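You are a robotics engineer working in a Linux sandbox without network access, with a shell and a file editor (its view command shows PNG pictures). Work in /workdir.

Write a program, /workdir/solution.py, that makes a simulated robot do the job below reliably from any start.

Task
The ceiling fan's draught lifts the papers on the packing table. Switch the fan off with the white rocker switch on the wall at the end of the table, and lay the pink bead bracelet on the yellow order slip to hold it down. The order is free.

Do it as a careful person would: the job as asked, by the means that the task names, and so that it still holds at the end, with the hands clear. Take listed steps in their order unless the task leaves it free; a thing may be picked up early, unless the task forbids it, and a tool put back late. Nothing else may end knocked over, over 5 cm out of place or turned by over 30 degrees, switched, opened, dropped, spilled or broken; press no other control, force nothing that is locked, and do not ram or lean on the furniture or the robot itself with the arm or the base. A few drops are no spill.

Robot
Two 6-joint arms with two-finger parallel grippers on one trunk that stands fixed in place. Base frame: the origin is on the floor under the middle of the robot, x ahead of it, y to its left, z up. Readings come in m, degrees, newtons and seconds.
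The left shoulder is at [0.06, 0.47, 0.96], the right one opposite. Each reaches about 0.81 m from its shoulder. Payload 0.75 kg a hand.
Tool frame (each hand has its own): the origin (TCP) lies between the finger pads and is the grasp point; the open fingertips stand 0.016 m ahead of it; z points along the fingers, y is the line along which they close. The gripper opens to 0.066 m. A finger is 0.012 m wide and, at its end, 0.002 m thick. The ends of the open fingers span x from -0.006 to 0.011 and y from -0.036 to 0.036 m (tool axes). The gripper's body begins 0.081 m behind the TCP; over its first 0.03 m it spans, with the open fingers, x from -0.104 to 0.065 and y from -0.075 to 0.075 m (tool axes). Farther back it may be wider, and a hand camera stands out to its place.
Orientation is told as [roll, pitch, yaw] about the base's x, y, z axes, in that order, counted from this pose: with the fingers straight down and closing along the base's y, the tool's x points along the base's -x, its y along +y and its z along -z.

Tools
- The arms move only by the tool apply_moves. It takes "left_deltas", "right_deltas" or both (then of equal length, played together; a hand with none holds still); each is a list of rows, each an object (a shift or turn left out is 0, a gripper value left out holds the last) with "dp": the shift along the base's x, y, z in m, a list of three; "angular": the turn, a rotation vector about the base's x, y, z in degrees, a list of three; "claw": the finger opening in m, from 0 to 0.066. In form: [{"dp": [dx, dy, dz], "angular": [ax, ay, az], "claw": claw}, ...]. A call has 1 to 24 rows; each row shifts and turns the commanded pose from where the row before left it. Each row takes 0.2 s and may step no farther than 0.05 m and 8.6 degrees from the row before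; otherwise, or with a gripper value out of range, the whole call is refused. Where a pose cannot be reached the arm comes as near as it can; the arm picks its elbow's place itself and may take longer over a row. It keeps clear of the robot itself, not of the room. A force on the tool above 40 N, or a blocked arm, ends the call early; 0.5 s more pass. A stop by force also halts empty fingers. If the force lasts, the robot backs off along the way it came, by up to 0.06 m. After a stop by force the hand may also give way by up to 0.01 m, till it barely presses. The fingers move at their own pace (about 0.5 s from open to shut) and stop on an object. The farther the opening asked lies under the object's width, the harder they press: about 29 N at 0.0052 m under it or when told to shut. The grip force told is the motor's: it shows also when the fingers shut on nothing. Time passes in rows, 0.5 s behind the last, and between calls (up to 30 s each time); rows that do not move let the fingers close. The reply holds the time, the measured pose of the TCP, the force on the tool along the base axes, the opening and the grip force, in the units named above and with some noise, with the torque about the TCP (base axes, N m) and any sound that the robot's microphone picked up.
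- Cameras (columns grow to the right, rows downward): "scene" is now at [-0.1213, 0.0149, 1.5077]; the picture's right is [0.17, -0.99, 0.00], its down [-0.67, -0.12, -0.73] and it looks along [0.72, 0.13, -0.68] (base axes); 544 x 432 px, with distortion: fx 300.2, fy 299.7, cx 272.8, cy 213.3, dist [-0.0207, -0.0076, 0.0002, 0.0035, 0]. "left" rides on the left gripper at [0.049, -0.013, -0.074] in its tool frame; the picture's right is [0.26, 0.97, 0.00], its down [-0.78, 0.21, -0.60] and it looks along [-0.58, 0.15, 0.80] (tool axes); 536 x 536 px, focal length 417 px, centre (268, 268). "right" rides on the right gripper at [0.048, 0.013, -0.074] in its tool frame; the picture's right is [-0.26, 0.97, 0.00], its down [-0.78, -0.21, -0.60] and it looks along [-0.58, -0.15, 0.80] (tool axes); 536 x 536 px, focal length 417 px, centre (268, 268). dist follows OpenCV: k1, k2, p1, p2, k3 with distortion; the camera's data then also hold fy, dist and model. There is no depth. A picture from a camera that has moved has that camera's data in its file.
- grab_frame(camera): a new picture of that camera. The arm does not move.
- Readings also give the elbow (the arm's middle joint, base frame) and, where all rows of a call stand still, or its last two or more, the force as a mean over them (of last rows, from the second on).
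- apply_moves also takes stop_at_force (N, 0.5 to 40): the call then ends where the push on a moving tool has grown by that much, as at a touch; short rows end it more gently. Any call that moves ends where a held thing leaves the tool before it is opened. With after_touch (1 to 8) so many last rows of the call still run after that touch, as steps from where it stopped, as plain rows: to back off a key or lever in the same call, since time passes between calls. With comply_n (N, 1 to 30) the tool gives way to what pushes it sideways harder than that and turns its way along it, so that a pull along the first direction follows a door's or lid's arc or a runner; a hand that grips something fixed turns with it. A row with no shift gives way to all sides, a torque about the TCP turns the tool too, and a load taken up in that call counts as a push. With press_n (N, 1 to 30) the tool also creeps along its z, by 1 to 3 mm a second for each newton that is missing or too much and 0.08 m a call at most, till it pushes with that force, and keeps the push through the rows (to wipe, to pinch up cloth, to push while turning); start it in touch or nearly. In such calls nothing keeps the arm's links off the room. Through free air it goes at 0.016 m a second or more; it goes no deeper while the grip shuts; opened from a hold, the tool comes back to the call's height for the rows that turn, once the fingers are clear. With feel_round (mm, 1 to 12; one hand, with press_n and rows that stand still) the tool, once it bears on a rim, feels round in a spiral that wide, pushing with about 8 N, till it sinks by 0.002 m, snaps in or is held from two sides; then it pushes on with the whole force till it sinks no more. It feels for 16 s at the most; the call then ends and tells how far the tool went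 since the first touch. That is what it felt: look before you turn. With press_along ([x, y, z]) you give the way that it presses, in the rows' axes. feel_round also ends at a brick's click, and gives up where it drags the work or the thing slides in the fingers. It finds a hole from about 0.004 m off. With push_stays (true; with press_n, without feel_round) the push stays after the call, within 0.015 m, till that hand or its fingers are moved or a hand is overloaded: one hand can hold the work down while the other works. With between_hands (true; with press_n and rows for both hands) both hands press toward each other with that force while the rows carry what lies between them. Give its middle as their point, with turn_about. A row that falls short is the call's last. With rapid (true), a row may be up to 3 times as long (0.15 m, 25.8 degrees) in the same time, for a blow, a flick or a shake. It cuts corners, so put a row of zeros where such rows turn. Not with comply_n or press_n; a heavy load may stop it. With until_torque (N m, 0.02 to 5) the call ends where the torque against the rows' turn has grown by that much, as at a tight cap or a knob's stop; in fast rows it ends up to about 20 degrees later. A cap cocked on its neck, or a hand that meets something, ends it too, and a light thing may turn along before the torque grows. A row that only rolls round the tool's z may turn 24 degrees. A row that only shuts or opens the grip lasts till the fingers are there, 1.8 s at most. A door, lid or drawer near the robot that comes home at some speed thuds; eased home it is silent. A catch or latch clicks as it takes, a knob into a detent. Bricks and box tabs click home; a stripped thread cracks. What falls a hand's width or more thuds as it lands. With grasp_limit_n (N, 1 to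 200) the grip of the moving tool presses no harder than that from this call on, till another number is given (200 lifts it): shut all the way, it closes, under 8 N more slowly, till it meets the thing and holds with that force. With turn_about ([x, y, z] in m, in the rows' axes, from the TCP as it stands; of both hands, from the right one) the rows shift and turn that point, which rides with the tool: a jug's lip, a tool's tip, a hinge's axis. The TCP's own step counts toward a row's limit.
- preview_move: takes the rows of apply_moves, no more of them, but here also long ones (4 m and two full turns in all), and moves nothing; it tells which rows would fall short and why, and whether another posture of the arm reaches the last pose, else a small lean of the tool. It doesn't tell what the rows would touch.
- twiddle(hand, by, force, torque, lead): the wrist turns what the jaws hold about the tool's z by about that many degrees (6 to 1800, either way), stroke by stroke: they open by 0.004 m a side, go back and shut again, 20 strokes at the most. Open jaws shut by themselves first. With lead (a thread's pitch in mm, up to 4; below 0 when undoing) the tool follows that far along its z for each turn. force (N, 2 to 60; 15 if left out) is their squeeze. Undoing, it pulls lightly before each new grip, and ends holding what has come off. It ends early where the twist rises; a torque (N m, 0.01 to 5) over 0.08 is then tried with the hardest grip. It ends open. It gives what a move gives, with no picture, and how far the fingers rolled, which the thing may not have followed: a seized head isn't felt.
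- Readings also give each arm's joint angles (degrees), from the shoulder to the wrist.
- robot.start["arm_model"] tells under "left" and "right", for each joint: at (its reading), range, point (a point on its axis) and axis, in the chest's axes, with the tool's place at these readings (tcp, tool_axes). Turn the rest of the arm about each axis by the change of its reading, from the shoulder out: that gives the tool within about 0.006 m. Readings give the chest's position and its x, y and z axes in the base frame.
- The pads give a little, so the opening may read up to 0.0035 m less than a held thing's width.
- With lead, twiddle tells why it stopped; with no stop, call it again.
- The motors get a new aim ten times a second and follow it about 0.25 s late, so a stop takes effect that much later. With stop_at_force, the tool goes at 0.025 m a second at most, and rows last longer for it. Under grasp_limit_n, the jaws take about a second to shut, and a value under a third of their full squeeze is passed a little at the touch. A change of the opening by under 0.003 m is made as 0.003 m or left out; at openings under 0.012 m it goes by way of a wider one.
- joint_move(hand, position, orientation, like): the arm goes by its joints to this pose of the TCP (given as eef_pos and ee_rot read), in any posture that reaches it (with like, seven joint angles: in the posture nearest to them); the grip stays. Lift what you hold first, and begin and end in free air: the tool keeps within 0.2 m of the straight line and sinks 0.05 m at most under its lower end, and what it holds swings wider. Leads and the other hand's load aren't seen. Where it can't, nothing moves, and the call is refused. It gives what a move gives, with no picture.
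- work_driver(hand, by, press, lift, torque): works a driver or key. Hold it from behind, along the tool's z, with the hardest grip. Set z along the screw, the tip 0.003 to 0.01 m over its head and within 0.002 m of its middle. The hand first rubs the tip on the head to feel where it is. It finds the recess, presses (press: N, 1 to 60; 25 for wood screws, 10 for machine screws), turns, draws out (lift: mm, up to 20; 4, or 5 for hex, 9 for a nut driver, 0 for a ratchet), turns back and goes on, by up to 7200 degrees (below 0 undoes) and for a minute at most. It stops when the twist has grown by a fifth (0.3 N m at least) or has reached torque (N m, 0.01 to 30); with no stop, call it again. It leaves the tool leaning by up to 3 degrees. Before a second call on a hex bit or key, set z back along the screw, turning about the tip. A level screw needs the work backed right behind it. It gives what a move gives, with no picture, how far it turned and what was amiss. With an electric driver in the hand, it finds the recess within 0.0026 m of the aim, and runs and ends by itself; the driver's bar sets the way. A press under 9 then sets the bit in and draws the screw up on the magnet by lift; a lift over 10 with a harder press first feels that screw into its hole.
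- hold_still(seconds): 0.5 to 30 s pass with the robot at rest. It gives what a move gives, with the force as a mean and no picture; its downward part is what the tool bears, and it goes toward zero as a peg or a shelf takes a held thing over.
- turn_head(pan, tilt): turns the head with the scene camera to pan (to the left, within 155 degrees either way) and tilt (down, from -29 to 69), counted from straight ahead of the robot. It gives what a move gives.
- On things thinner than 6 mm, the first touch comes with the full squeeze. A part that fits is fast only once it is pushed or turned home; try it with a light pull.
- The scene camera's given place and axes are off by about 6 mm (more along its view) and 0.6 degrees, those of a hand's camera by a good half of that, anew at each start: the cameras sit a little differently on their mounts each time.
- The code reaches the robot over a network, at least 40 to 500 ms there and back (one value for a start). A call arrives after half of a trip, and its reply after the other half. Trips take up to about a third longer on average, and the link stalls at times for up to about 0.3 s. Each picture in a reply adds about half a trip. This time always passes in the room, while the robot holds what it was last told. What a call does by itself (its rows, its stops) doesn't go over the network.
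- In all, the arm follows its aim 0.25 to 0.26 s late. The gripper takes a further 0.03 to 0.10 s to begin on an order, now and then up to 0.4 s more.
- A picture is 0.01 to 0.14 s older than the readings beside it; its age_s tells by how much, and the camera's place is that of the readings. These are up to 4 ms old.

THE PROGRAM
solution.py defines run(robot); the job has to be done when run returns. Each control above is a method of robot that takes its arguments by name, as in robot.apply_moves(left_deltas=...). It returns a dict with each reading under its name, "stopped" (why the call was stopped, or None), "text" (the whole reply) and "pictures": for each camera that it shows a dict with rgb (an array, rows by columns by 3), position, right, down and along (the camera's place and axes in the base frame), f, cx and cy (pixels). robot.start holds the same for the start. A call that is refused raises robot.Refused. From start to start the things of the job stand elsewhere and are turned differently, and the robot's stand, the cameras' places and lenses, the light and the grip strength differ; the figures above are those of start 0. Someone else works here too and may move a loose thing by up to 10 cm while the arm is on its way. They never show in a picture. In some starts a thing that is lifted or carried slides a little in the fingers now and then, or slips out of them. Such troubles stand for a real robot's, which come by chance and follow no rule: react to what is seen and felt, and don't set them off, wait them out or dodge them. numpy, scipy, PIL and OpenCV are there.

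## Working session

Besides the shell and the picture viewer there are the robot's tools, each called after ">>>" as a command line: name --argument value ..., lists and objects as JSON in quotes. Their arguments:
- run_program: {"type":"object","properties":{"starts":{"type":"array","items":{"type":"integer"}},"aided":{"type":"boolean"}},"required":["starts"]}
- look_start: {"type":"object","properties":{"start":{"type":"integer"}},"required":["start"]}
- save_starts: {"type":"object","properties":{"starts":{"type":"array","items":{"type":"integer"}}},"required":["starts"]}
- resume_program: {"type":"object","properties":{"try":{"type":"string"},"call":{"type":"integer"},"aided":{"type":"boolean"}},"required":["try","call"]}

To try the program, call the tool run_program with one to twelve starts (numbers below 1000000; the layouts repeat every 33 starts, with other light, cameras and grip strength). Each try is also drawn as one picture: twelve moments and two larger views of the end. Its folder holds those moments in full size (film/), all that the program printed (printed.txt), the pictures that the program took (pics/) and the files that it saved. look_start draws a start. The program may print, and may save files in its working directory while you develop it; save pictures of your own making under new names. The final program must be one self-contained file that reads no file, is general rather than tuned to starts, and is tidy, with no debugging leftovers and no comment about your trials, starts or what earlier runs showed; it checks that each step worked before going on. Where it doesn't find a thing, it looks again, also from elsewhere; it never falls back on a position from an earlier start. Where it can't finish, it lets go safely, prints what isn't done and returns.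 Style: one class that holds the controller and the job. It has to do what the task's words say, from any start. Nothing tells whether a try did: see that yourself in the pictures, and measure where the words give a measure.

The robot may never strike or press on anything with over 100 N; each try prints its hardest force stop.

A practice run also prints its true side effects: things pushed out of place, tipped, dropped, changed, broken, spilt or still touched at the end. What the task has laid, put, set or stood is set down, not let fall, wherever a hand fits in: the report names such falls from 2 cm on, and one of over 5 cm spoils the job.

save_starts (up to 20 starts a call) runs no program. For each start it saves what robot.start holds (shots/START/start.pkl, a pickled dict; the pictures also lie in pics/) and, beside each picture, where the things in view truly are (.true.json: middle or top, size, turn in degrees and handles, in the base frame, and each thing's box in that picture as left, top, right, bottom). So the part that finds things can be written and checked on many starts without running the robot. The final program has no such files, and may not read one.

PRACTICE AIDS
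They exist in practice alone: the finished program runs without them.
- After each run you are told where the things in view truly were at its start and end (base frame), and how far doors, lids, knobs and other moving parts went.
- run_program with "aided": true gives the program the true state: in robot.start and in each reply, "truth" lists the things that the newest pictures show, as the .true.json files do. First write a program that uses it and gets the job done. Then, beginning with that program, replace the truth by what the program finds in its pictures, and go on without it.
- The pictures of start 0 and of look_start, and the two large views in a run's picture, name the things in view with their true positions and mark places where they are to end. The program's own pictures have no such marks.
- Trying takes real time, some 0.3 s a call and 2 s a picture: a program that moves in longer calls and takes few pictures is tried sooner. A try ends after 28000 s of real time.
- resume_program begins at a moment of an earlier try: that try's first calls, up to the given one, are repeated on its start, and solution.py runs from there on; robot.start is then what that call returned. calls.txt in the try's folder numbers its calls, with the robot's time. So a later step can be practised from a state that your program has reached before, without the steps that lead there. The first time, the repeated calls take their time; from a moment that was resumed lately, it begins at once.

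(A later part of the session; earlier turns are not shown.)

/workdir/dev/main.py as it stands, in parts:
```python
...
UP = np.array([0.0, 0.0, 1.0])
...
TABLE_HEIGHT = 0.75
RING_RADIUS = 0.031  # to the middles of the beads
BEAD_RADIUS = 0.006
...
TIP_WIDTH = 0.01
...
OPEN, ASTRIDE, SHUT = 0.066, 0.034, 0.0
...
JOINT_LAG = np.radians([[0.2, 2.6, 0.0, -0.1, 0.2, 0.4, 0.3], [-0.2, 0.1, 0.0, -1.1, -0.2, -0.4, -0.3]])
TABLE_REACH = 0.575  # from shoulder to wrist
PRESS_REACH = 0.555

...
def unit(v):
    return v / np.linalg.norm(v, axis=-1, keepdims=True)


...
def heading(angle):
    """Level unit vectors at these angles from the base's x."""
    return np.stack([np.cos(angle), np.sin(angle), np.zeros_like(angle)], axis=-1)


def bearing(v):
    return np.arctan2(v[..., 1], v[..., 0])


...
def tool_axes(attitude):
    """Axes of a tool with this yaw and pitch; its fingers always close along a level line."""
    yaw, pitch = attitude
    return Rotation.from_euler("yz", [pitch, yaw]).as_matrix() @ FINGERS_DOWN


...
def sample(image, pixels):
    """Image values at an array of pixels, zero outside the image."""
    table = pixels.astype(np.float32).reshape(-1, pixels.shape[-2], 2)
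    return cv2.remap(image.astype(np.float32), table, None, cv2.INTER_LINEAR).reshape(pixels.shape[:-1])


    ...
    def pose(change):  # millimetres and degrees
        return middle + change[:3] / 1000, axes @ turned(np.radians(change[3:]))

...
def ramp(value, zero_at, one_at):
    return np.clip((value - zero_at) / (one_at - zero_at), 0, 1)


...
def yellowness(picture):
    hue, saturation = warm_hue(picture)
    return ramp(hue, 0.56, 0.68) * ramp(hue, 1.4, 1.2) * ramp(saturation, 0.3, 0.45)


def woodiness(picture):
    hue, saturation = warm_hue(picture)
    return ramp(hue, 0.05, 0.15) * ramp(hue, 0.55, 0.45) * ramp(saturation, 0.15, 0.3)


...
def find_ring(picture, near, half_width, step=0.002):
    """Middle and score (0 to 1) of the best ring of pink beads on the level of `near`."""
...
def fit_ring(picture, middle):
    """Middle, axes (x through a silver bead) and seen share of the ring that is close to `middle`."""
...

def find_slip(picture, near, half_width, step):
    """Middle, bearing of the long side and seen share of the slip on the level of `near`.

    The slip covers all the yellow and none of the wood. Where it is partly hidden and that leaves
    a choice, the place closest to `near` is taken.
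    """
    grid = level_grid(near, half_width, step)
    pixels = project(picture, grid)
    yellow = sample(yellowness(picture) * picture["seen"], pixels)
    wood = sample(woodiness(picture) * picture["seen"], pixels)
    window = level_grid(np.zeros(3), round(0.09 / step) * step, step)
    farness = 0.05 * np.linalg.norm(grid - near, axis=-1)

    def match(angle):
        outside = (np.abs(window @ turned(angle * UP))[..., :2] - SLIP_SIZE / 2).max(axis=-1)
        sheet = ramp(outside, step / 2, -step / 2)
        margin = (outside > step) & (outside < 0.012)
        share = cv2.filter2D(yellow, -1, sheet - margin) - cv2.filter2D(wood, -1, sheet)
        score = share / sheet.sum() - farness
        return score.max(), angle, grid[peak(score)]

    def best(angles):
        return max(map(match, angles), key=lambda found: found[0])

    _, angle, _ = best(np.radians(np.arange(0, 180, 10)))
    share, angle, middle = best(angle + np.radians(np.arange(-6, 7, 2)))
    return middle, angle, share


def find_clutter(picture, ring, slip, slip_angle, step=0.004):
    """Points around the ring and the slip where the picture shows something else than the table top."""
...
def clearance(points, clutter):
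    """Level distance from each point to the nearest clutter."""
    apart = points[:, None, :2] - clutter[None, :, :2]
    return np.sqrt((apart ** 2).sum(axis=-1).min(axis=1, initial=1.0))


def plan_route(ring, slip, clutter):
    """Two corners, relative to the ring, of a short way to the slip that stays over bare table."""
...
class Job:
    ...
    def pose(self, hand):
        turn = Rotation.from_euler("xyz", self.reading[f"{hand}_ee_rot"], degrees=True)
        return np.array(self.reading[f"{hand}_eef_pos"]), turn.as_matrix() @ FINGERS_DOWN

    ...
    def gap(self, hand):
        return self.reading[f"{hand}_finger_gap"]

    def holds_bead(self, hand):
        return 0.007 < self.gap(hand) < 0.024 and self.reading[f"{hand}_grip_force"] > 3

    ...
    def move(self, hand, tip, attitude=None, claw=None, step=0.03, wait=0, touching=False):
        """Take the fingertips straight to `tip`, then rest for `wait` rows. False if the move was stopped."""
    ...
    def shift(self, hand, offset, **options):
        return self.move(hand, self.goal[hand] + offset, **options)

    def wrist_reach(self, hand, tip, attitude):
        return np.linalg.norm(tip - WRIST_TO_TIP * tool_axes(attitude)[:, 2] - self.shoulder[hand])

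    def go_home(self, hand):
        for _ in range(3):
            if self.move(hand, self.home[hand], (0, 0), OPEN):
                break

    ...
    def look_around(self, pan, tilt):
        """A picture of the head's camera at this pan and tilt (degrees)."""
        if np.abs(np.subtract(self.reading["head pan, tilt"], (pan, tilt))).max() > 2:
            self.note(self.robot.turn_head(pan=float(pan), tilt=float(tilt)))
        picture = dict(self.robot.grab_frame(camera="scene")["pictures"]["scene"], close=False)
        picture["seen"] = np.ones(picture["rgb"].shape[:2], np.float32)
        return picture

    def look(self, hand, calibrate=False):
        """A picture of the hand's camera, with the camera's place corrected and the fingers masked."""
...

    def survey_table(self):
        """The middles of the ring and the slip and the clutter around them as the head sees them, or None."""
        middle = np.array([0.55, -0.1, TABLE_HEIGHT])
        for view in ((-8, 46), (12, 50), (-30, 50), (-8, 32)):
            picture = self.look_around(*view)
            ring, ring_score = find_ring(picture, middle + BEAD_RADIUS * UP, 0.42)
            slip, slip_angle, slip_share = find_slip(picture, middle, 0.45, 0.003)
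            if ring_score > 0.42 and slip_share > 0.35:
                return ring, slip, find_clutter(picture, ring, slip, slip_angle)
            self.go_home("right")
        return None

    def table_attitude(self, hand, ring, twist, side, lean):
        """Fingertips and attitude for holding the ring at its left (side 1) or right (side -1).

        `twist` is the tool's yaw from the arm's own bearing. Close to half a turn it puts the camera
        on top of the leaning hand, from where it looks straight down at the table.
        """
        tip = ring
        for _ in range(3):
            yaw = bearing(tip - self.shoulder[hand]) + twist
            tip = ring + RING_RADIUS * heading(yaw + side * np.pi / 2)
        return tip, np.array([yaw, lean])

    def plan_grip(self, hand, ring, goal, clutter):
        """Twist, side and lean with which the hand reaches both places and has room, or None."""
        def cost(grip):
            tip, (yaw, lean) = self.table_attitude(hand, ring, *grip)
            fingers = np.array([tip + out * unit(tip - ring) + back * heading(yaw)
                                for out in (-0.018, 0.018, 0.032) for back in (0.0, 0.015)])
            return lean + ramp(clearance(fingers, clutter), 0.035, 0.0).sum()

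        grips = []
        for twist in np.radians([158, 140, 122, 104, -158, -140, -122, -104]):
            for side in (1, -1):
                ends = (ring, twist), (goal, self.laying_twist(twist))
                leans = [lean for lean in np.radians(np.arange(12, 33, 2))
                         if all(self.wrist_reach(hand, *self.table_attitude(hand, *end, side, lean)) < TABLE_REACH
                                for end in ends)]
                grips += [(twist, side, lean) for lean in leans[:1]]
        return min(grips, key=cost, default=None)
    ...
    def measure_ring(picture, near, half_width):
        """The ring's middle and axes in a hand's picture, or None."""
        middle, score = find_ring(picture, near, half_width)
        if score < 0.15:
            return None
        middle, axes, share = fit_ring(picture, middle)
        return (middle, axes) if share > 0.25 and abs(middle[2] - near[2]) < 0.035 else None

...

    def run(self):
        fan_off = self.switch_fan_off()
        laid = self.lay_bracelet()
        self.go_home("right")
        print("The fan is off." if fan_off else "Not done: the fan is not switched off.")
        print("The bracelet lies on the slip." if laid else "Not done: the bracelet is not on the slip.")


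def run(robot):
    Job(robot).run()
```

```bash
cd /workdir; python3 - <<'E'
s=open('dev/main.py').read()
a=s.index('    def survey_table(self):'); b=s.index('    def run(self):')
new='''    def survey_table(self):
        """The middles of the ring and the slip and the clutter around them as the head sees them, or None."""
        middle = np.array([0.55, -0.1, TABLE_HEIGHT])
        for view in ((-8, 46), (12, 50), (-30, 50), (-8, 32)):
            picture = self.look_around(*view)
            ring, ring_score = find_ring(picture, middle + BEAD_RADIUS * UP, 0.42)
            slip, slip_angle, slip_share = find_slip(picture, middle, 0.45, 0.003, ring)
            if ring_score > 0.42 and slip_share > 0.35:
                return ring, slip, find_clutter(picture, ring, slip, slip_angle)
            self.go_home("right")
        return None

    def grip_pose(self, ring, yaw, side):
        """Fingertips, attitude and strain for holding the ring at its left (side 1) or right (side -1).

        The hand leans as far as the reach needs, with its camera on top, looking down at the table.
        """
        tip = ring + RING_RADIUS * heading(yaw + side * np.pi / 2)

        def strain(lean):
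            return lean + (max(self.wrist_reach("right", tip, (yaw, lean)) - EASY_REACH, 0) / 0.09) ** 2

        lean = min(np.radians(np.arange(12, 37, 2)), key=strain)
        return tip, np.array([yaw, lean]), strain(lean)

    def usual_yaw(self, place):
        return bearing(place - self.shoulder["right"]) + np.radians(155)

    def plan_grip(self, ring, clutter, ring_angle=None):
        """Yaw and side with which the hand reaches the ring and has room, or None.

        The ring sits square in the jaws only at every second bead, counted from a silver one at `ring_angle`.
        """
        usual = self.usual_yaw(ring)
        last = usual + np.radians(10)
        if ring_angle is not None:
            last -= (last - ring_angle) % (np.pi / 4)

        def cost(grip):
            tip, (yaw, _), strain = self.grip_pose(ring, *grip)
            fingers = np.array([tip + out * unit(tip - ring) + back * heading(yaw)
                                for out in (-0.018, 0.018, 0.032) for back in (0.0, 0.015)])
            return strain + 0.2 * abs(yaw - usual) + ramp(clearance(fingers, clutter), 0.035, 0.0).sum()

        grips = [(yaw, side) for yaw in last - np.pi / 4 * np.arange(3) for side in (1, -1)]
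        return min((grip for grip in grips if self.wrist_reach("right", *self.grip_pose(ring, *grip)[:2]) < FULL_REACH),
                   key=cost, default=None)

    def inspect_ring(self, ring, grip):
        """The ring's middle and axes as the open hand sees them from above, or None."""
        _, attitude, _ = self.grip_pose(ring, *grip)
        line = tool_axes(attitude) @ self.camera_line["right"]
        lookout = ring + 0.08 * line / line[2]
        if self.move("right", lookout + 0.06 * UP, attitude, OPEN) and self.move("right", lookout):
            return measure_ring(self.look("right"), ring, 0.12)
        return None

    def pick_up(self, ring, axes, clutter):
        """Close in on one bead, looking again at each height, and grip it. Gives the ring's middle, or None."""
        grip = self.plan_grip(ring, clutter, bearing(axes[:, 0]))
        if not grip:
            return None
        for height in (0.06, 0.035, 0.016, 0.0):
            tip, attitude, _ = self.grip_pose(ring, *grip)
            overlap = (BEAD_RADIUS - TIP_WIDTH / 2 * np.sin(attitude[1])) / np.cos(attitude[1])
            tip = tip + overlap * tool_axes(attitude)[:, 2]  # the fingers end on the table
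            if not self.move("right", tip + height * UP, attitude, ASTRIDE, step=0.012, touching=height == 0):
                return None
            found = measure_ring(self.look("right"), ring, 0.05)
            if not found or np.linalg.norm((found[0] - ring)[:2]) > 0.004 + height / 3:
                return None
            ring = found[0]
        self.shift("right", 0, claw=SHUT, wait=3, touching=True)
        return ring if self.holds_bead("right") else None

    def carry(self, ring, route, slip):
        """Carry the ring low along the route and centre it over the slip. False if it was lost on the way."""
        table, height = ring[2] - BEAD_RADIUS, self.tip("right")[2] + 0.025
        held = (ring - self.tip("right")) @ self.pose("right")[1]

        def bring_over(place):
            _, attitude, _ = self.grip_pose(place, self.usual_yaw(place), -np.sign(held[1]))
            attitude[1] = max(attitude[1], self.attitude["right"][1])
            tip = np.append((place - tool_axes(attitude) @ held)[:2], height)
            return self.move("right", tip, attitude, step=0.02) and self.holds_bead("right")

        if not (self.move("right", np.append(self.tip("right")[:2], height), step=0.01) and self.holds_bead("right")):
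            return False
        if not all(bring_over(place) for place in [*(ring + route), slip]):
            return False
        for _ in range(4):
            picture = self.look("right")
            over = self.tip("right") + self.pose("right")[1] @ held
            found = measure_ring(picture, over, 0.03)
            if found:
                over = found[0]
                held = (over - self.tip("right")) @ self.pose("right")[1]
            slip, _, share = find_slip(picture, np.append(slip[:2], table), 0.2, 0.002, over)
            if share < 0.03 or np.linalg.norm((slip - over)[:2]) < 0.004:
                break
            if not bring_over(slip):
                return False
        return True
'''
print(s[a:b][:10])
open('dev/new_part.txt','w').write(new)
E
```

```text
    def su
```

```bash
cd /workdir; rm dev/new_part.txt; python3 - <<'E'
s=open('dev/main.py').read()
a=s.index('    def survey_table(self):'); b=s.index('    def run(self):')
new='''    def survey_table(self):
        """The middles of the ring and the slip and the clutter around them as the head sees them, or None."""
        middle = np.array([0.55, -0.1, TABLE_HEIGHT])
        for view in ((-8, 46), (12, 50), (-30, 50), (-8, 32)):
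            picture = self.look_around(*view)
            ring, ring_score = find_ring(picture, middle + BEAD_RADIUS * UP, 0.42)
            slip, slip_angle, slip_share = find_slip(picture, middle, 0.45, 0.003, ring)
            if ring_score > 0.42 and slip_share > 0.35:
                return ring, slip, find_clutter(picture, ring, slip, slip_angle)
            self.go_home("right")
        return None

    def usual_yaw(self, place):
        """The yaw that puts the camera on top of the leaning hand, from where it looks down at the table."""
        return bearing(place - self.shoulder["right"]) + np.radians(155)

    def plan_grip(self, ring, slip, clutter, ring_angle=None):
        """Yaw, lean and side of the ring with which the hand reaches both places and has room, or None.

        The ring sits square in the jaws only at every second bead, counted from a silver one at `ring_angle`.
        """
        usual = self.usual_yaw(ring)
        yaws = usual - np.pi / 4 * np.arange(3)
        if ring_angle is not None:
            yaws += np.radians(10) - (usual + np.radians(10) - ring_angle) % (np.pi / 4)

        def reach(yaw, lean, side):
            return max(self.wrist_reach("right", grip_point(place, turn, lean, side), (turn, lean))
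                       for place, turn in ((ring, yaw), (slip, self.usual_yaw(slip))))

        def cost(grip):
            tip, (yaw, lean, _) = grip_point(ring, *grip), grip
            fingers = np.array([tip + out * unit(tip - ring) + back * heading(yaw)
                                for out in (-0.018, 0.018, 0.032) for back in (0.0, 0.015)])
            crowding = ramp(clearance(fingers, clutter), 0.035, 0.0).sum()
            return lean + (max(reach(*grip) - EASY_REACH, 0) / 0.09) ** 2 + 0.2 * abs(yaw - usual) + crowding

        grips = [(yaw, lean, side) for yaw in yaws for lean in np.radians(np.arange(12, 37, 3)) for side in (1, -1)]
        return min((grip for grip in grips if reach(*grip) < FULL_REACH), key=cost, default=None)

    def inspect_ring(self, ring, attitude):
        """The ring's middle and axes as the open right hand sees them from above, or None if it isn't there."""
        line = tool_axes(attitude) @ self.camera_line["right"]
        lookout = ring + 0.08 * line / line[2]
        if not (self.move("right", lookout + 0.06 * UP, attitude, OPEN) and self.move("right", lookout)):
            return None
        return measure_ring(self.look("right"), ring, 0.045)

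    def pick_up(self, ring, grip):
        """Close in on one bead, looking again at each height, and grip it. Gives the ring's middle, or None."""
        if not self.move("right", grip_point(ring, *grip) + 0.07 * UP, grip[:2], ASTRIDE):
            return None
        for height, leeway in ((0.035, 0.02), (0.016, 0.008)):
            moved = self.move("right", grip_point(ring, *grip) + height * UP, step=0.012)
            found = moved and measure_ring(self.look("right"), ring, leeway)
            if not found:
                return None
            ring = found[0]
        if not self.move("right", grip_point(ring, *grip) - 0.001 * UP, step=0.008, touching=True):
            return None
        self.shift("right", 0, claw=SHUT, wait=3, touching=True)
        return ring if self.holds_bead() else None

    def carry(self, ring, route, slip):
        """Carry the ring low along the route and centre it over the slip. Ends early if the ring is lost."""
        table, height = ring[2] - BEAD_RADIUS, self.tip("right")[2] + 0.025
        held = (ring - self.tip("right")) @ self.pose("right")[1]
        lean = self.attitude["right"][1]

        def bring_over(place):
            attitude = self.usual_yaw(place), lean
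            tip = np.append((place - tool_axes(attitude) @ held)[:2], height)
            return self.move("right", tip, attitude, step=0.02) and self.holds_bead()

        lifted = self.move("right", np.append(self.tip("right")[:2], height), step=0.01) and self.holds_bead()
        if not (lifted and all(bring_over(place) for place in [*(ring + route), slip])):
            return
        for _ in range(4):
            picture = self.look("right")
            over = self.tip("right") + self.pose("right")[1] @ held
            found = measure_ring(picture, over, 0.03)
            if found:
                over = found[0]
                held = (over - self.tip("right")) @ self.pose("right")[1]
            slip, _, share = find_slip(picture, np.append(slip[:2], table), 0.2, 0.002, over)
            if share < 0.03 or np.linalg.norm((slip - over)[:2]) < 0.004 or not bring_over(slip):
                return

    def set_down(self):
        """Lower the held ring till the table stops it, then take the hand's weight off it."""
        moving = self.shift("right", -0.015 * UP, step=0.008, touching=True)
        for _ in range(10):
            if not moving or self.tip("right")[2] - self.goal["right"][2] > 0.005:
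                break
            moving = self.shift("right", -0.004 * UP, touching=True)
        self.move("right", np.append(self.goal["right"][:2], self.tip("right")[2]), touching=True)

    def let_go(self):
        """Set down what is held, open round the bead, rise and swing aside so that the head sees the table."""
        if self.holds_bead():
            self.set_down()
        self.shift("right", 0, claw=ASTRIDE, wait=2, touching=True)
        self.move("right", np.append(self.goal["right"][:2], TABLE_HEIGHT + 0.14), step=0.015)
        aside = np.append(self.shoulder["right"][:2] + [0.5, 0], TABLE_HEIGHT + 0.2)
        self.move("right", aside, (self.usual_yaw(aside), self.attitude["right"][1]), OPEN)

    def transfer(self, ring, slip, clutter):
        """One try at taking the ring from where the head saw it to the slip."""
        grip = self.plan_grip(ring, slip, clutter)
        found = grip and self.inspect_ring(ring, grip[:2])
        if not found:
            return
        head_error, (ring, axes) = found[0] - ring, found
        slip, clutter = slip + head_error, clutter + head_error
        grip, route = self.plan_grip(ring, slip, clutter, bearing(axes[:, 0])), plan_route(ring, slip, clutter)
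        ring = grip and self.pick_up(ring, grip)
        if ring is not None:
            self.carry(ring, route, slip)

    def lay_bracelet(self):
        self.look("right", calibrate=True)
        for tries_left in range(8, -1, -1):
            found = self.survey_table()
            if not found:
                return False
            ring, slip, clutter = found
            laid = np.linalg.norm((ring - slip)[:2]) < 0.013
            if laid or not tries_left:
                return laid
            self.transfer(ring, slip, clutter)
            self.let_go()

'''
s=s[:a]+new+s[b:]
s=s.replace('''    def holds_bead(self, hand):
        return 0.007 < self.gap(hand) < 0.024 and self.reading[f"{hand}_grip_force"] > 3''','''    def holds_bead(self):
        return 0.006 < self.gap("right") < 0.024 and self.reading["right_grip_force"] > 3''')
s=s.replace('''TABLE_REACH = 0.575  # from shoulder to wrist
PRESS_REACH = 0.555''','''EASY_REACH, FULL_REACH = 0.54, 0.598  # from shoulder to wrist
PRESS_REACH = 0.555''')
s=s.replace('''def find_slip(picture, near, half_width, step):''','''def measure_ring(picture, near, leeway):
    """The ring's middle and axes in a hand's picture, or None unless it is within `leeway` of `near`."""
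    middle, score = find_ring(picture, near, 0.12)
    if score < 0.15:
        return None
    middle, axes, share = fit_ring(picture, middle)
    close = np.linalg.norm((middle - near)[:2]) < leeway and abs(middle[2] - near[2]) < 0.035
    return (middle, axes) if share > 0.2 and close else None


def grip_point(ring, yaw, lean, side):
    """Where leaning fingers end on the table astride the bead at the ring's left (side 1) or right (side -1)."""
    overlap = (BEAD_RADIUS - TIP_WIDTH / 2 * np.sin(lean)) / np.cos(lean)
    return ring + RING_RADIUS * heading(yaw + side * np.pi / 2) + overlap * tool_axes((yaw, lean))[:, 2]


def find_slip(picture, near, half_width, step, ring):''')
s=s.replace('''    yellow = sample(yellowness(picture) * picture["seen"], pixels)
    wood = sample(woodiness(picture) * picture["seen"], pixels)
    window''','''    sight = grid - picture["position"]
    at_ring = picture["position"] + sight * (ring[2] - picture["position"][2]) / sight[..., 2:]
    past_ring = np.abs(np.linalg.norm(at_ring - ring, axis=-1) - RING_RADIUS) > 1.5 * BEAD_RADIUS
    yellow = sample(yellowness(picture) * picture["seen"], pixels) * past_ring
    wood = sample(woodiness(picture) * picture["seen"], pixels) * past_ring
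    window''')
open('dev/main.py','w').write(s)
E
cat dev/main.py dev/spy.py > solution.py
```

```text
(no output)
```

>>> run_program --starts '[0,1,2,3,4,5,6,7]' --aided true

```text
start 0: the program ran to its end; ended at 95 s after 58 calls; force stops 0; side effects: none; picture: runs/009_start0/film.png
truly, at the start (base frame, m): fan wall switch middle [0.701, 0.418, 1.2], slid to -0.0 (shut 0.0, open 0.002); bead bracelet middle [0.431, -0.056, 0.756], turned -98.0 degrees; order slip middle [0.654, -0.166, 0.75], turned -45.0 degrees; hall door middle [0.333, 0.829, 0.999], turned to 0.0 degrees (shut 0.0, open 100.0)
truly, at the end (base frame, m): fan wall switch middle [0.701, 0.418, 1.2], slid to -0.0 (shut 0.0, open 0.002); bead bracelet middle [0.656, -0.168, 0.757], turned -90.0 degrees; order slip middle [0.654, -0.17, 0.75], turned -45.0 degrees; hall door middle [0.333, 0.829, 0.999], turned to 0.0 degrees (shut 0.0, open 100.0)
truly, parts that move: fan wall switch slides from 0 (shut) to 2 (open) mm: -0 at the start, -0 to 2.4 on the way, -0 at the end; hall door turns from 0 (shut) to 100 (open) degrees: 0 at the start, 0 to 0 on the way, 0 at the end; eyelet press lever turns from 0 (shut) to 50 (open) degrees: -0 at the start, -0 to -0 on the way, -0 at the end; eyelet press ram slides from 0 (shut) to 55 (open) mm: -0 at the start, -0 to -0 on the way, -0 at the end; seal embosser handle turns from 0 (shut) to 18 (open) degrees: -0 at the start, -0 to -0 on the way, -0 at the end
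Fmax 28 picks 1 | !!heard: click DIMMING 0.599 The fan is off. Not done: the bracelet is not on the slip.

start 1: the program ran to its end; ended at 86 s after 59 calls; force stops 0; side effects: none; picture: runs/009_start1/film.png
truly, at the start (base frame, m): fan wall switch middle [0.701, 0.348, 1.2], slid to -0.0 (shut 0.0, open 0.002); bead bracelet middle [0.462, -0.107, 0.756], turned 141.0 degrees; order slip middle [0.654, -0.237, 0.75], turned -45.0 degrees; hall door middle [0.333, 0.759, 0.999], turned to 0.0 degrees (shut 0.0, open 100.0)
truly, at the end (base frame, m): fan wall switch middle [0.701, 0.348, 1.2], slid to -0.0 (shut 0.0, open 0.002); bead bracelet middle [0.652, -0.239, 0.757], turned 148.0 degrees; order slip middle [0.654, -0.237, 0.75], turned -45.0 degrees; hall door middle [0.333, 0.759, 0.999], turned to 0.0 degrees (shut 0.0, open 100.0)
truly, parts that move: fan wall switch slides from 0 (shut) to 2 (open) mm: -0 at the start, -0 to 1 on the way, -0 at the end; hall door turns from 0 (shut) to 100 (open) degrees: 0 at the start, 0 to 0 on the way, 0 at the end; eyelet press lever turns from 0 (shut) to 50 (open) degrees: -0 at the start, -0 to -0 on the way, -0 at the end; eyelet press ram slides from 0 (shut) to 55 (open) mm: -0 at the start, -0 to -0 on the way, -0 at the end; bracelet drawer slides from 0 (shut) to 392 (open) mm: 0 at the start, 0 to 0 on the way, 0 at the end; seal embosser handle turns from 0 (shut) to 18 (open) degrees: -0 at the start, -0 to -0 on the way, -0 at the end
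Fmax 29 picks 1 | !!heard: click DIMMING 0.417 The fan is off. Not done: the bracelet is not on the slip.

start 2: the program ran to its end; ended at 83 s after 57 calls; force stops 0; side effects: none; picture: runs/009_start2/film.png
truly, at the start (base frame, m): fan wall switch middle [0.63, 0.348, 1.2], slid to -0.0 (shut 0.0, open 0.002); bead bracelet middle [0.46, -0.049, 0.756], turned -69.0 degrees; order slip middle [0.583, -0.237, 0.75], turned -45.0 degrees; hall door middle [0.263, 0.759, 0.999], turned to 0.0 degrees (shut 0.0, open 100.0)
truly, at the end (base frame, m): fan wall switch middle [0.63, 0.348, 1.2], slid to -0.0 (shut 0.0, open 0.002); bead bracelet middle [0.588, -0.24, 0.757], turned -89.0 degrees; order slip middle [0.583, -0.237, 0.75], turned -45.0 degrees; hall door middle [0.263, 0.759, 0.999], turned to 0.0 degrees (shut 0.0, open 100.0)
truly, parts that move: fan wall switch slides from 0 (shut) to 2 (open) mm: -0 at the start, -0 to 1.4 on the way, -0 at the end; hall door turns from 0 (shut) to 100 (open) degrees: 0 at the start, 0 to 0 on the way, 0 at the end; eyelet press lever turns from 0 (shut) to 50 (open) degrees: -0 at the start, -0 to -0 on the way, -0 at the end; eyelet press ram slides from 0 (shut) to 55 (open) mm: -0 at the start, -0 to -0 on the way, -0 at the end; seal embosser handle turns from 0 (shut) to 18 (open) degrees: -0 at the start, -0 to -0 on the way, -0 at the end
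Fmax 31 picks 1 | !!heard: click DIMMING 0.554 The fan is off. Not done: the bracelet is not on the slip.

start 3: the program ran to its end; ended at 84 s after 61 calls; force stops 0; side effects: none; picture: runs/009_start3/film.png
truly, at the start (base frame, m): fan wall switch middle [0.701, 0.418, 1.2], slid to -0.0 (shut 0.0, open 0.002); bead bracelet middle [0.436, -0.057, 0.756], turned 136.0 degrees; order slip middle [0.654, -0.166, 0.75], turned -45.0 degrees; hall door middle [0.333, 0.829, 0.999], turned to 0.0 degrees (shut 0.0, open 100.0)
truly, at the end (base frame, m): fan wall switch middle [0.701, 0.418, 1.2], slid to -0.0 (shut 0.0, open 0.002); bead bracelet middle [0.648, -0.172, 0.757], turned 151.0 degrees; order slip middle [0.653, -0.17, 0.75], turned -45.0 degrees; hall door middle [0.333, 0.829, 0.999], turned to 0.0 degrees (shut 0.0, open 100.0)
truly, parts that move: fan wall switch slides from 0 (shut) to 2 (open) mm: -0 at the start, -0 to 1.5 on the way, -0 at the end; hall door turns from 0 (shut) to 100 (open) degrees: 0 at the start, 0 to 0 on the way, 0 at the end; eyelet press lever turns from 0 (shut) to 50 (open) degrees: -0 at the start, -0 to -0 on the way, -0 at the end; eyelet press ram slides from 0 (shut) to 55 (open) mm: -0 at the start, -0 to -0 on the way, -0 at the end; seal embosser handle turns from 0 (shut) to 18 (open) degrees: -0 at the start, -0 to -0 on the way, -0 at the end
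Fmax 28 picks 1 | !!heard: click DIMMING 0.520 The fan is off. Not done: the bracelet is not on the slip.

start 4: the program ran to its end; ended at 95 s after 69 calls; force stops 0; side effects: none; picture: runs/009_start4/film.png
truly, at the start (base frame, m): fan wall switch middle [0.63, 0.348, 1.2], slid to -0.0 (shut 0.0, open 0.002); bead bracelet middle [0.457, -0.057, 0.756], turned 160.0 degrees; order slip middle [0.583, -0.237, 0.75], turned -45.0 degrees; hall door middle [0.263, 0.759, 0.999], turned to 0.0 degrees (shut 0.0, open 100.0)
truly, at the end (base frame, m): fan wall switch middle [0.63, 0.348, 1.2], slid to -0.0 (shut 0.0, open 0.002); bead bracelet middle [0.581, -0.24, 0.757], turned 147.0 degrees; order slip middle [0.583, -0.238, 0.75], turned -45.0 degrees; hall door middle [0.263, 0.759, 0.999], turned to 0.0 degrees (shut 0.0, open 100.0)
truly, parts that move: fan wall switch slides from 0 (shut) to 2 (open) mm: -0 at the start, -0 to 1.5 on the way, -0 at the end; hall door turns from 0 (shut) to 100 (open) degrees: 0 at the start, 0 to 0 on the way, 0 at the end; eyelet press lever turns from 0 (shut) to 50 (open) degrees: -0 at the start, -0 to -0 on the way, -0 at the end; eyelet press ram slides from 0 (shut) to 55 (open) mm: -0 at the start, -0 to -0 on the way, -0 at the end; seal embosser handle turns from 0 (shut) to 18 (open) degrees: -0 at the start, -0 to -0 on the way, -0 at the end
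Fmax 33 picks 2 | !!heard: click DIMMING 0.437 The fan is off. Not done: the bracelet is not on the slip.

start 5: the program ran to its end; ended at 80 s after 60 calls; force stops 0; side effects: none; picture: runs/009_start5/film.png
truly, at the start (base frame, m): fan wall switch middle [0.701, 0.348, 1.2], slid to -0.0 (shut 0.0, open 0.002); bead bracelet middle [0.439, -0.112, 0.756], turned 20.0 degrees; order slip middle [0.654, -0.237, 0.75], turned -45.0 degrees; hall door middle [0.333, 0.759, 0.999], turned to 0.0 degrees (shut 0.0, open 100.0)
truly, at the end (base frame, m): fan wall switch middle [0.701, 0.348, 1.2], slid to -0.0 (shut 0.0, open 0.002); bead bracelet middle [0.65, -0.236, 0.757], turned 0.0 degrees; order slip middle [0.654, -0.237, 0.75], turned -45.0 degrees; hall door middle [0.333, 0.759, 0.999], turned to 0.0 degrees (shut 0.0, open 100.0)
truly, parts that move: fan wall switch slides from 0 (shut) to 2 (open) mm: -0 at the start, -0 to 1.1 on the way, -0 at the end; hall door turns from 0 (shut) to 100 (open) degrees: 0 at the start, 0 to 0 on the way, 0 at the end; eyelet press lever turns from 0 (shut) to 50 (open) degrees: -0 at the start, -0 to -0 on the way, -0 at the end; eyelet press ram slides from 0 (shut) to 55 (open) mm: -0 at the start, -0 to -0 on the way, -0 at the end; bracelet drawer slides from 0 (shut) to 392 (open) mm: 0 at the start, 0 to 0 on the way, 0 at the end; seal embosser handle turns from 0 (shut) to 18 (open) degrees: -0 at the start, -0 to -0 on the way, -0 at the end
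Fmax 30 picks 1 | !!heard: click DIMMING 0.449 The fan is off. Not done: the bracelet is not on the slip.

start 6: the program ran to its end; ended at 96 s after 59 calls; force stops 0; side effects: none; picture: runs/009_start6/film.png
truly, at the start (base frame, m): fan wall switch middle [0.595, 0.383, 1.2], slid to -0.0 (shut 0.0, open 0.002); bead bracelet middle [0.396, -0.033, 0.756], turned -3.0 degrees; order slip middle [0.548, -0.202, 0.75], turned -45.0 degrees; hall door middle [0.227, 0.794, 0.999], turned to 0.0 degrees (shut 0.0, open 100.0)
truly, at the end (base frame, m): fan wall switch middle [0.595, 0.383, 1.2], slid to -0.0 (shut 0.0, open 0.002); bead bracelet middle [0.546, -0.202, 0.757], turned 8.0 degrees; order slip middle [0.547, -0.202, 0.75], turned -45.0 degrees; hall door middle [0.227, 0.794, 0.999], turned to 0.0 degrees (shut 0.0, open 100.0); gift box middle [0.613, 0.156, 1.235], turned -45.0 degrees
truly, parts that move: fan wall switch slides from 0 (shut) to 2 (open) mm: -0 at the start, -0 to 2 on the way, -0 at the end; hall door turns from 0 (shut) to 100 (open) degrees: 0 at the start, 0 to 0 on the way, 0 at the end; eyelet press lever turns from 0 (shut) to 50 (open) degrees: -0 at the start, -0 to -0 on the way, -0 at the end; eyelet press ram slides from 0 (shut) to 55 (open) mm: -0 at the start, -0 to -0 on the way, -0 at the end; seal embosser handle turns from 0 (shut) to 18 (open) degrees: -0 at the start, -0 to -0 on the way, -0 at the end
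Fmax 23 picks 1 | !!heard: click DIMMING 0.655 The fan is off. Not done: the bracelet is not on the slip.

start 7: the program ran to its end; ended at 86 s after 59 calls; force stops 0; side effects: none; picture: runs/009_start7/film.png
truly, at the start (base frame, m): fan wall switch middle [0.701, 0.418, 1.2], slid to -0.0 (shut 0.0, open 0.002); bead bracelet middle [0.431, -0.067, 0.756], turned -154.0 degrees; order slip middle [0.654, -0.166, 0.75], turned -45.0 degrees; hall door middle [0.333, 0.829, 0.999], turned to 0.0 degrees (shut 0.0, open 100.0)
truly, at the end (base frame, m): fan wall switch middle [0.701, 0.418, 1.2], slid to -0.0 (shut 0.0, open 0.002); bead bracelet middle [0.655, -0.165, 0.757], turned -168.0 degrees; order slip middle [0.654, -0.166, 0.75], turned -45.0 degrees; hall door middle [0.333, 0.829, 0.999], turned to 0.0 degrees (shut 0.0, open 100.0)
truly, parts that move: fan wall switch slides from 0 (shut) to 2 (open) mm: -0 at the start, -0 to 1.8 on the way, -0 at the end; hall door turns from 0 (shut) to 100 (open) degrees: 0 at the start, 0 to 0 on the way, 0 at the end; eyelet press lever turns from 0 (shut) to 50 (open) degrees: -0 at the start, -0 to -0 on the way, -0 at the end; eyelet press ram slides from 0 (shut) to 55 (open) mm: -0 at the start, -0 to -0 on the way, -0 at the end; seal embosser handle turns from 0 (shut) to 18 (open) degrees: -0 at the start, -0 to -0 on the way, -0 at the end
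Fmax 26 picks 1 | !!heard: click DIMMING 0.532 The fan is off. Not done: the bracelet is not on the slip.
```

```bash
cd /workdir; for s in 0 2 3 4 5 6 7; do echo == $s; grep -A30 "pic 4 left" runs/009_start$s/trace.txt | sed '/pic 5/,$d' | tail -n +2 | cut -c1-120; done; for s in 0 1 2 3 4 5 6 7; do echo == $s; grep -B2 -A4 PICK_UP runs/009_start$s/trace.txt | cut -c1-140; done
```

```text
== 0
FIT_SWITCH ([ 701.8  420.8 1197.4] up[1.4 0.3]yaw-43 0.402)
   l 17.3 [ 699.2  419.2 1196.4] err [-1.2 -0.2 -1. ] F25 g 0.0 22.2 -0.0
   l 18.5 [ 700.6  420.2 1196.3] err [-1.1 -0.6 -1.1] F24 g 0.0 22.1 -0.0
   l 19.7 [ 702.   420.1 1197.1] err [-1.1 -2.1 -0.3] F26 g 0.0 22.1 0.0008
   l 20.9 [ 703.2  421.5 1196.9] err [-1.4 -2.2 -0.5] F27 g 0.0 21.5 0.0024 !!heard: click
   l 22.8 [ 665.2  384.8 1196.6] err [-1.8 -0.  -0.8] F26 g 0.0 22.3 -0.0
== 2
FIT_SWITCH ([ 628.2  336.9 1208.9] up[ 0.1 -3.8]yaw-45 0.411)
   l 15.6 [ 627.3  336.3 1208.3] err [ 0.5  0.8 -0.6] F18 g 0.0 25.4 -0.0
   l 16.6 [ 628.3  336.3 1208.3] err [ 0.1 -0.6 -0.6] F18 g 0.0 24.8 0.0001
   l 17.7 [ 629.8  336.8 1208.3] err [ 0.2 -1.5 -0.6] F19 g 0.0 24.6 0.0014 !!heard: click
   l 19.4 [ 593.3  302.6 1208.1] err [ 0.8  0.8 -0.8] F19 g 0.0 24.8 -0.0
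== 3
FIT_SWITCH ([ 703.6  435.8 1191.3] up[1.1 2.2]yaw-41 0.366)
   l 14.5 [ 702.5  433.7 1190.5] err [ 0.3 -0.7 -0.8] F23 g 0.0 22.4 -0.0
   l 15.5 [ 704.1  434.9 1190.5] err [ 0.5 -0.9 -0.8] F25 g 0.0 23.0 0.0
   l 16.6 [ 705.2  434.9 1190.8] err [ 0.2 -2.3 -0.5] F26 g 0.0 23.0 0.0008
   l 17.6 [ 706.2  435.2 1190.9] err [-0.3 -3.5 -0.4] F23 g 0.0 22.3 0.0015 !!heard: click
   l 19.2 [ 666.7  400.6 1187.8] err [-1.3 -0.2 -3.5] F24 g 0.0 22.2 -0.0
== 4
FIT_SWITCH ([ 629.7  350.5 1194. ] up[ 2.5 -0.7]yaw-44 0.455)
   l 14.6 [ 628.2  349.8 1193.3] err [-0.1  0.7 -0.7] F18 g 0.0 15.6 -0.0
   l 15.6 [ 629.   350.3 1193.2] err [-0.8 -0.2 -0.8] F18 g 0.0 16.1 0.0003
   l 16.5 [ 630.3  350.9 1193.5] err [-0.8 -1.1 -0.5] F21 g 0.0 16.2 0.0015 !!heard: click
   l 18.1 [ 592.   317.9 1190.1] err [-2.4  2.8 -4. ] F21 g 0.0 16.4 -0.0
== 5
FIT_SWITCH ([ 702.6  353.3 1200.1] up[-0.   0.1]yaw-42 0.402)
   l 14.6 [ 701.9  350.8 1199.7] err [ 0.8 -1.  -0.4] F22 g 0.0 24.0 -0.0
   l 15.6 [ 702.8  352.4 1200. ] err [ 0.3 -0.9 -0.1] F20 g 0.0 24.5 -0.0
   l 16.6 [ 704.   352.5 1200.4] err [-0.  -2.2  0.3] F17 g 0.0 24.1 0.0005
   l 17.6 [ 704.9  352.8 1200.2] err [-0.5 -3.3  0.1] F21 g 0.0 24.0 0.0011 !!heard: click
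   l 19.2 [ 667.1  318.  1194.4] err [-0.1  0.  -5.7] F23 g 0.0 24.2 -0.0
== 6
FIT_SWITCH ([ 591.6  403.6 1184.3] up[1.6 3.8]yaw-41 0.393)
   l 17.5 [ 590.8  402.6 1184.7] err [0.7 0.4 0.3] F16 g 0.0 26.1 -0.0
   l 18.7 [ 592.3  404.  1184.7] err [0.8 0.4 0.3] F15 g 0.0 25.6 -0.0
   l 19.9 [ 594.   403.9 1185. ] err [ 1.  -1.1  0.7] F17 g 0.0 25.5 0.0002
   l 21.1 [ 594.6  404.2 1185.2] err [ 0.1 -2.2  0.9] F17 g 0.0 25.6 0.0008
   l 22.3 [ 596.1  404.7 1185.2] err [ 0.2 -3.2  0.9] F19 g 0.0 25.6 0.002 !!heard: click
   l 24.1 [ 554.9  368.8 1179.4] err [-1.   0.3 -4.9] F18 g 0.0 26.0 -0.0
== 7
FIT_SWITCH ([ 699.9  404.8 1205.1] up[-0.7 -0.6]yaw-47 0.366)
   l 15.9 [ 697.8  402.4 1204.6] err [-0.6 -1.  -0.5] F20 g 0.0 26.3 -0.0
   l 17.0 [ 699.8  403.  1204.5] err [-0.2 -1.8 -0.6] F23 g 0.0 25.8 0.0
   l 18.2 [ 701.3  402.7 1204.8] err [-0.1 -3.5 -0.3] F20 g 0.0 25.8 0.0008
   l 19.2 [ 702.4  403.3 1204.8] err [-0.4 -4.3 -0.3] F25 g 0.0 25.9 0.0018 !!heard: click
   l 21.0 [ 663.9  369.6 1199.3] err [-0.3 -0.1 -5.8] F23 g 0.0 25.7 -0.0
== 0
   r 50.0 [428.9 -81.8 753.1] err [-0.2 -0.3  3. ] F22 g 0.0346 1.8 ([0.431, -0.056, 0.756], 0, -98.0)
   r 52.0 [429.5 -81.7 753.1] err [ 0.4 -0.2  3. ] F21 g 0.0109 29.3 ([0.431, -0.056, 0.756], 1, -98.0)
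PICK_UP [429.8 -50.4 754.6]
   r 53.6 [425.2 -83.6 775.3] err [-4.3 -1.8 -2.8] F18 g 0.0109 29.1 ([0.427, -0.058, 0.779], 1, -98.0)
   r 55.6 [ 478.5 -166.   779.6] err [-1.9  0.1  1.6] F19 g 0.0109 29.5 ([0.472, -0.142, 0.785], 2, -79.0)
   r 57.6 [ 564.7 -213.7  775.9] err [ 0.2 -4.1 -2.2] F19 g 0.0109 28.6 ([0.562, -0.188, 0.78], 1, -88.0)
   r 59.6 [ 657.9 -196.1  775.6] err [ 0.6 -4.6 -2.5] F28 g 0.0109 28.8 ([0.656, -0.17, 0.779], 1, -91.0)
== 1
   r 44.0 [ 462.2 -139.7  752. ] err [-2.5 -2.3  2.8] F20 g 0.0336 0.1 ([0.462, -0.107, 0.756], 0, 141.0)
   r 45.9 [ 462.9 -137.8  751.4] err [-1.7 -0.4  2.2] F16 g 0.0111 24.6 ([0.453, -0.107, 0.756], 0, 158.0)
PICK_UP [ 460.3 -106.7  754.6]
   r 47.4 [ 460.  -142.8  775.8] err [-2.9 -4.9 -0.6] F15 g 0.0111 25.5 ([0.452, -0.111, 0.78], 2, 157.0)
   r 49.3 [ 487.2 -224.4  778.3] err [-0.1  1.4  1.9] F20 g 0.0109 25.2 ([0.476, -0.193, 0.783], 1, 160.0)
   r 51.2 [ 557.4 -278.7  775.5] err [-0.7 -1.5 -0.9] F19 g 0.0109 25.1 ([0.552, -0.246, 0.779], 2, 151.0)
   r 53.1 [ 645.2 -264.8  775.8] err [-0.2 -1.3 -0.6] F29 g 0.0109 25.0 ([0.641, -0.232, 0.779], 2, 148.0)
== 2
   r 43.3 [472.  -78.1 752.2] err [ 2.3 -3.4  1.6] F22 g 0.0338 0.1 ([0.46, -0.049, 0.756], 0, -69.0)
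   r 45.2 [472.2 -76.4 751.9] err [ 2.5 -1.8  1.3] F8 g 0.0108 32.2 ([0.461, -0.049, 0.756], 0, -68.0)
PICK_UP [458.1 -45.9 756.5]
   r 46.7 [468.2 -80.8 768.7] err [-4.  -4.4 -8.3] F10 g 0.0108 32.0 ([0.457, -0.054, 0.772], 1, -68.0)
   r 49.0 [ 406.4 -199.1  782.5] err [-0.5  0.2  5.6] F17 g 0.0108 31.9 ([0.396, -0.172, 0.785], 0, -70.0)
   r 50.9 [ 450.1 -277.9  778.3] err [ 0.6 -0.7  1.4] F14 g 0.0108 32.3 ([0.445, -0.248, 0.782], 0, -82.0)
   r 53.2 [ 575.6 -271.3  766. ] err [ -5.7  -3.9 -10.9] F19 g 0.0108 32.3 ([0.575, -0.24, 0.769], 2, -89.0)
== 3
   r 42.3 [ 450.8 -102.5  750.8] err [0.1 0.7 6.8] F25 g 0.0348 2.4 ([0.436, -0.057, 0.756], 0, 136.0)
   r 44.1 [ 453.  -103.   749.9] err [2.3 0.2 5.9] F21 g 0.0115 29.2 ([0.431, -0.056, 0.757], 1, 149.0)
PICK_UP [448.9 -72.2 748.5]
   r 45.8 [ 451.4 -104.5  774.7] err [-1.6 -1.5 -0.2] F9 g 0.0115 29.4 ([0.432, -0.058, 0.782], 1, 148.0)
   r 47.6 [ 506.3 -169.7  775.9] err [-1.6  0.6  1. ] F18 g 0.0115 29.0 ([0.481, -0.127, 0.785], 1, 161.0)
   r 49.4 [ 590.5 -218.1  771.7] err [-1.4 -2.7 -3.2] F18 g 0.0115 29.2 ([0.574, -0.175, 0.78], 1, 152.0)
   r 51.0 [ 670.1 -219.5  772.5] err [-1.  -2.8 -2.4] F25 g 0.0115 28.9 ([0.657, -0.178, 0.781], 2, 148.0)
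== 4
FIND_RING ([ 397.8 -123.   753.8] 0.526)
FIT_RING ([ 399.1 -124.8  752.3] up[ 4.6 -1.3]yaw71 0.595)
PICK_UP None
   r 39.2 [466.  -85.  785.2] err [-0.2 -0.4  1.4] F8 g 0.034 0.0 ([0.404, -0.123, 0.756], 0, 160.0)
   r 41.6 [464.9 -85.6 890.3] err [-1.3 -1.   0.3] F10 g 0.034 0.0 ([0.404, -0.123, 0.756], 0, 160.0)
   r 45.2 [ 559.8 -472.1  951. ] err [-0.2 -2.   1. ] F21 g 0.066 0.0 ([0.404, -0.123, 0.756], 0, 160.0)
   pic 10 scene
--
   r 56.3 [ 418.3 -154.2  751. ] err [ 1.6 -1.8  1.1] F8 g 0.0338 0.0 ([0.404, -0.123, 0.756], 0, 160.0)
   r 58.1 [ 417.9 -152.9  751. ] err [ 1.2 -0.6  1.1] F8 g 0.012 22.6 ([0.397, -0.124, 0.756], 0, 172.0)
PICK_UP [ 402.4 -124.9  755.9]
   r 59.5 [ 418.5 -154.2  776.3] err [ 0.6 -1.2  0.3] F10 g 0.012 23.3 ([0.399, -0.126, 0.781], 2, 172.0)
   r 61.3 [ 434.1 -240.9  778.4] err [0.3 0.4 2.4] F18 g 0.012 23.1 ([0.421, -0.208, 0.783], 1, 157.0)
   r 63.1 [ 500.8 -288.1  773.3] err [-1.4 -0.4 -2.8] F18 g 0.0118 23.4 ([0.493, -0.254, 0.778], 2, 148.0)
   r 64.9 [ 583.2 -269.   772.8] err [-1.3 -0.9 -3.2] F22 g 0.0118 23.0 ([0.577, -0.235, 0.777], 2, 145.0)
== 5
   r 41.3 [ 452.2 -148.9  750. ] err [-0.1 -0.2  2.3] F21 g 0.0338 0.1 ([0.439, -0.112, 0.756], 0, 20.0)
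   r 43.1 [ 453.7 -147.   750.2] err [1.4 1.7 2.5] F9 g 0.0159 31.1 ([0.436, -0.109, 0.756], 1, 24.0)
PICK_UP [ 440.9 -119.9  753.2]
   r 44.5 [ 452.8 -148.5  775.6] err [-0.9 -1.5  0.4] F9 g 0.0159 30.8 ([0.436, -0.111, 0.782], 0, 24.0)
   r 46.3 [ 485.8 -237.9  778.2] err [2.1 1.3 3. ] F18 g 0.0159 30.7 ([0.476, -0.198, 0.785], 1, 12.0)
   r 48.1 [ 565.6 -292.3  771.5] err [-1.2 -1.6 -3.7] F19 g 0.0159 30.7 ([0.563, -0.252, 0.778], 0, 2.0)
   r 49.9 [ 658.5 -279.3  772.4] err [-0.2 -1.8 -2.8] F28 g 0.0159 31.1 ([0.658, -0.241, 0.779], 1, -1.0)
== 6
   r 51.5 [396.4 -66.2 748.8] err [ 1.4 -1.   3.5] F23 g 0.0347 1.9 ([0.396, -0.033, 0.756], 0, -3.0)
   r 53.5 [396.8 -66.  749. ] err [ 1.9 -0.8  3.7] F19 g 0.0156 33.2 ([0.396, -0.031, 0.756], 0, -3.0)
PICK_UP [397.5 -34.3 751.2]
   r 55.1 [396.2 -66.3 774.6] err [-0.6 -0.3  0.6] F9 g 0.0156 33.4 ([0.396, -0.031, 0.782], 0, -3.0)
   r 57.3 [ 400.1 -162.1  780.1] err [1.5 5.2 6.2] F16 g 0.0156 32.7 ([0.384, -0.131, 0.787], 1, 25.0)
   r 59.3 [ 452.4 -239.3  772.6] err [-2.  -2.1 -1.4] F10 g 0.0156 33.1 ([0.443, -0.206, 0.779], 1, 13.0)
   r 61.3 [ 553.2 -233.8  771.9] err [ 0.4 -0.4 -2.1] F19 g 0.0156 33.2 ([0.547, -0.2, 0.778], 1, 8.0)
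== 7
   r 44.9 [440.2 -88.7 753.7] err [-1.6  0.6  2.1] F11 g 0.0338 0.1 ([0.431, -0.067, 0.756], 0, -154.0)
   r 46.8 [439.6 -86.8 753.3] err [-2.3  2.5  1.7] F9 g 0.0163 33.5 ([0.425, -0.064, 0.756], 0, -148.0)
PICK_UP [427.1 -62.  756.1]
   r 48.3 [435.6 -89.6 777.2] err [-4.  -2.8 -1.1] F13 g 0.0163 33.0 ([0.421, -0.066, 0.779], 1, -148.0)
   r 50.0 [ 500.1 -118.2  774.9] err [-2.9 -0.6 -3.4] F16 g 0.0163 32.8 ([0.489, -0.093, 0.777], 1, -157.0)
   r 52.0 [ 590.1 -159.1  778. ] err [ 0.9 -1.8 -0.3] F20 g 0.0163 33.1 ([0.582, -0.131, 0.78], 0, -166.0)
   r 53.7 [ 655.6 -185.9  776.5] err [ 0.6 -2.1 -1.8] F26 g 0.0162 32.7 ([0.649, -0.156, 0.778], 0, -171.0)
```

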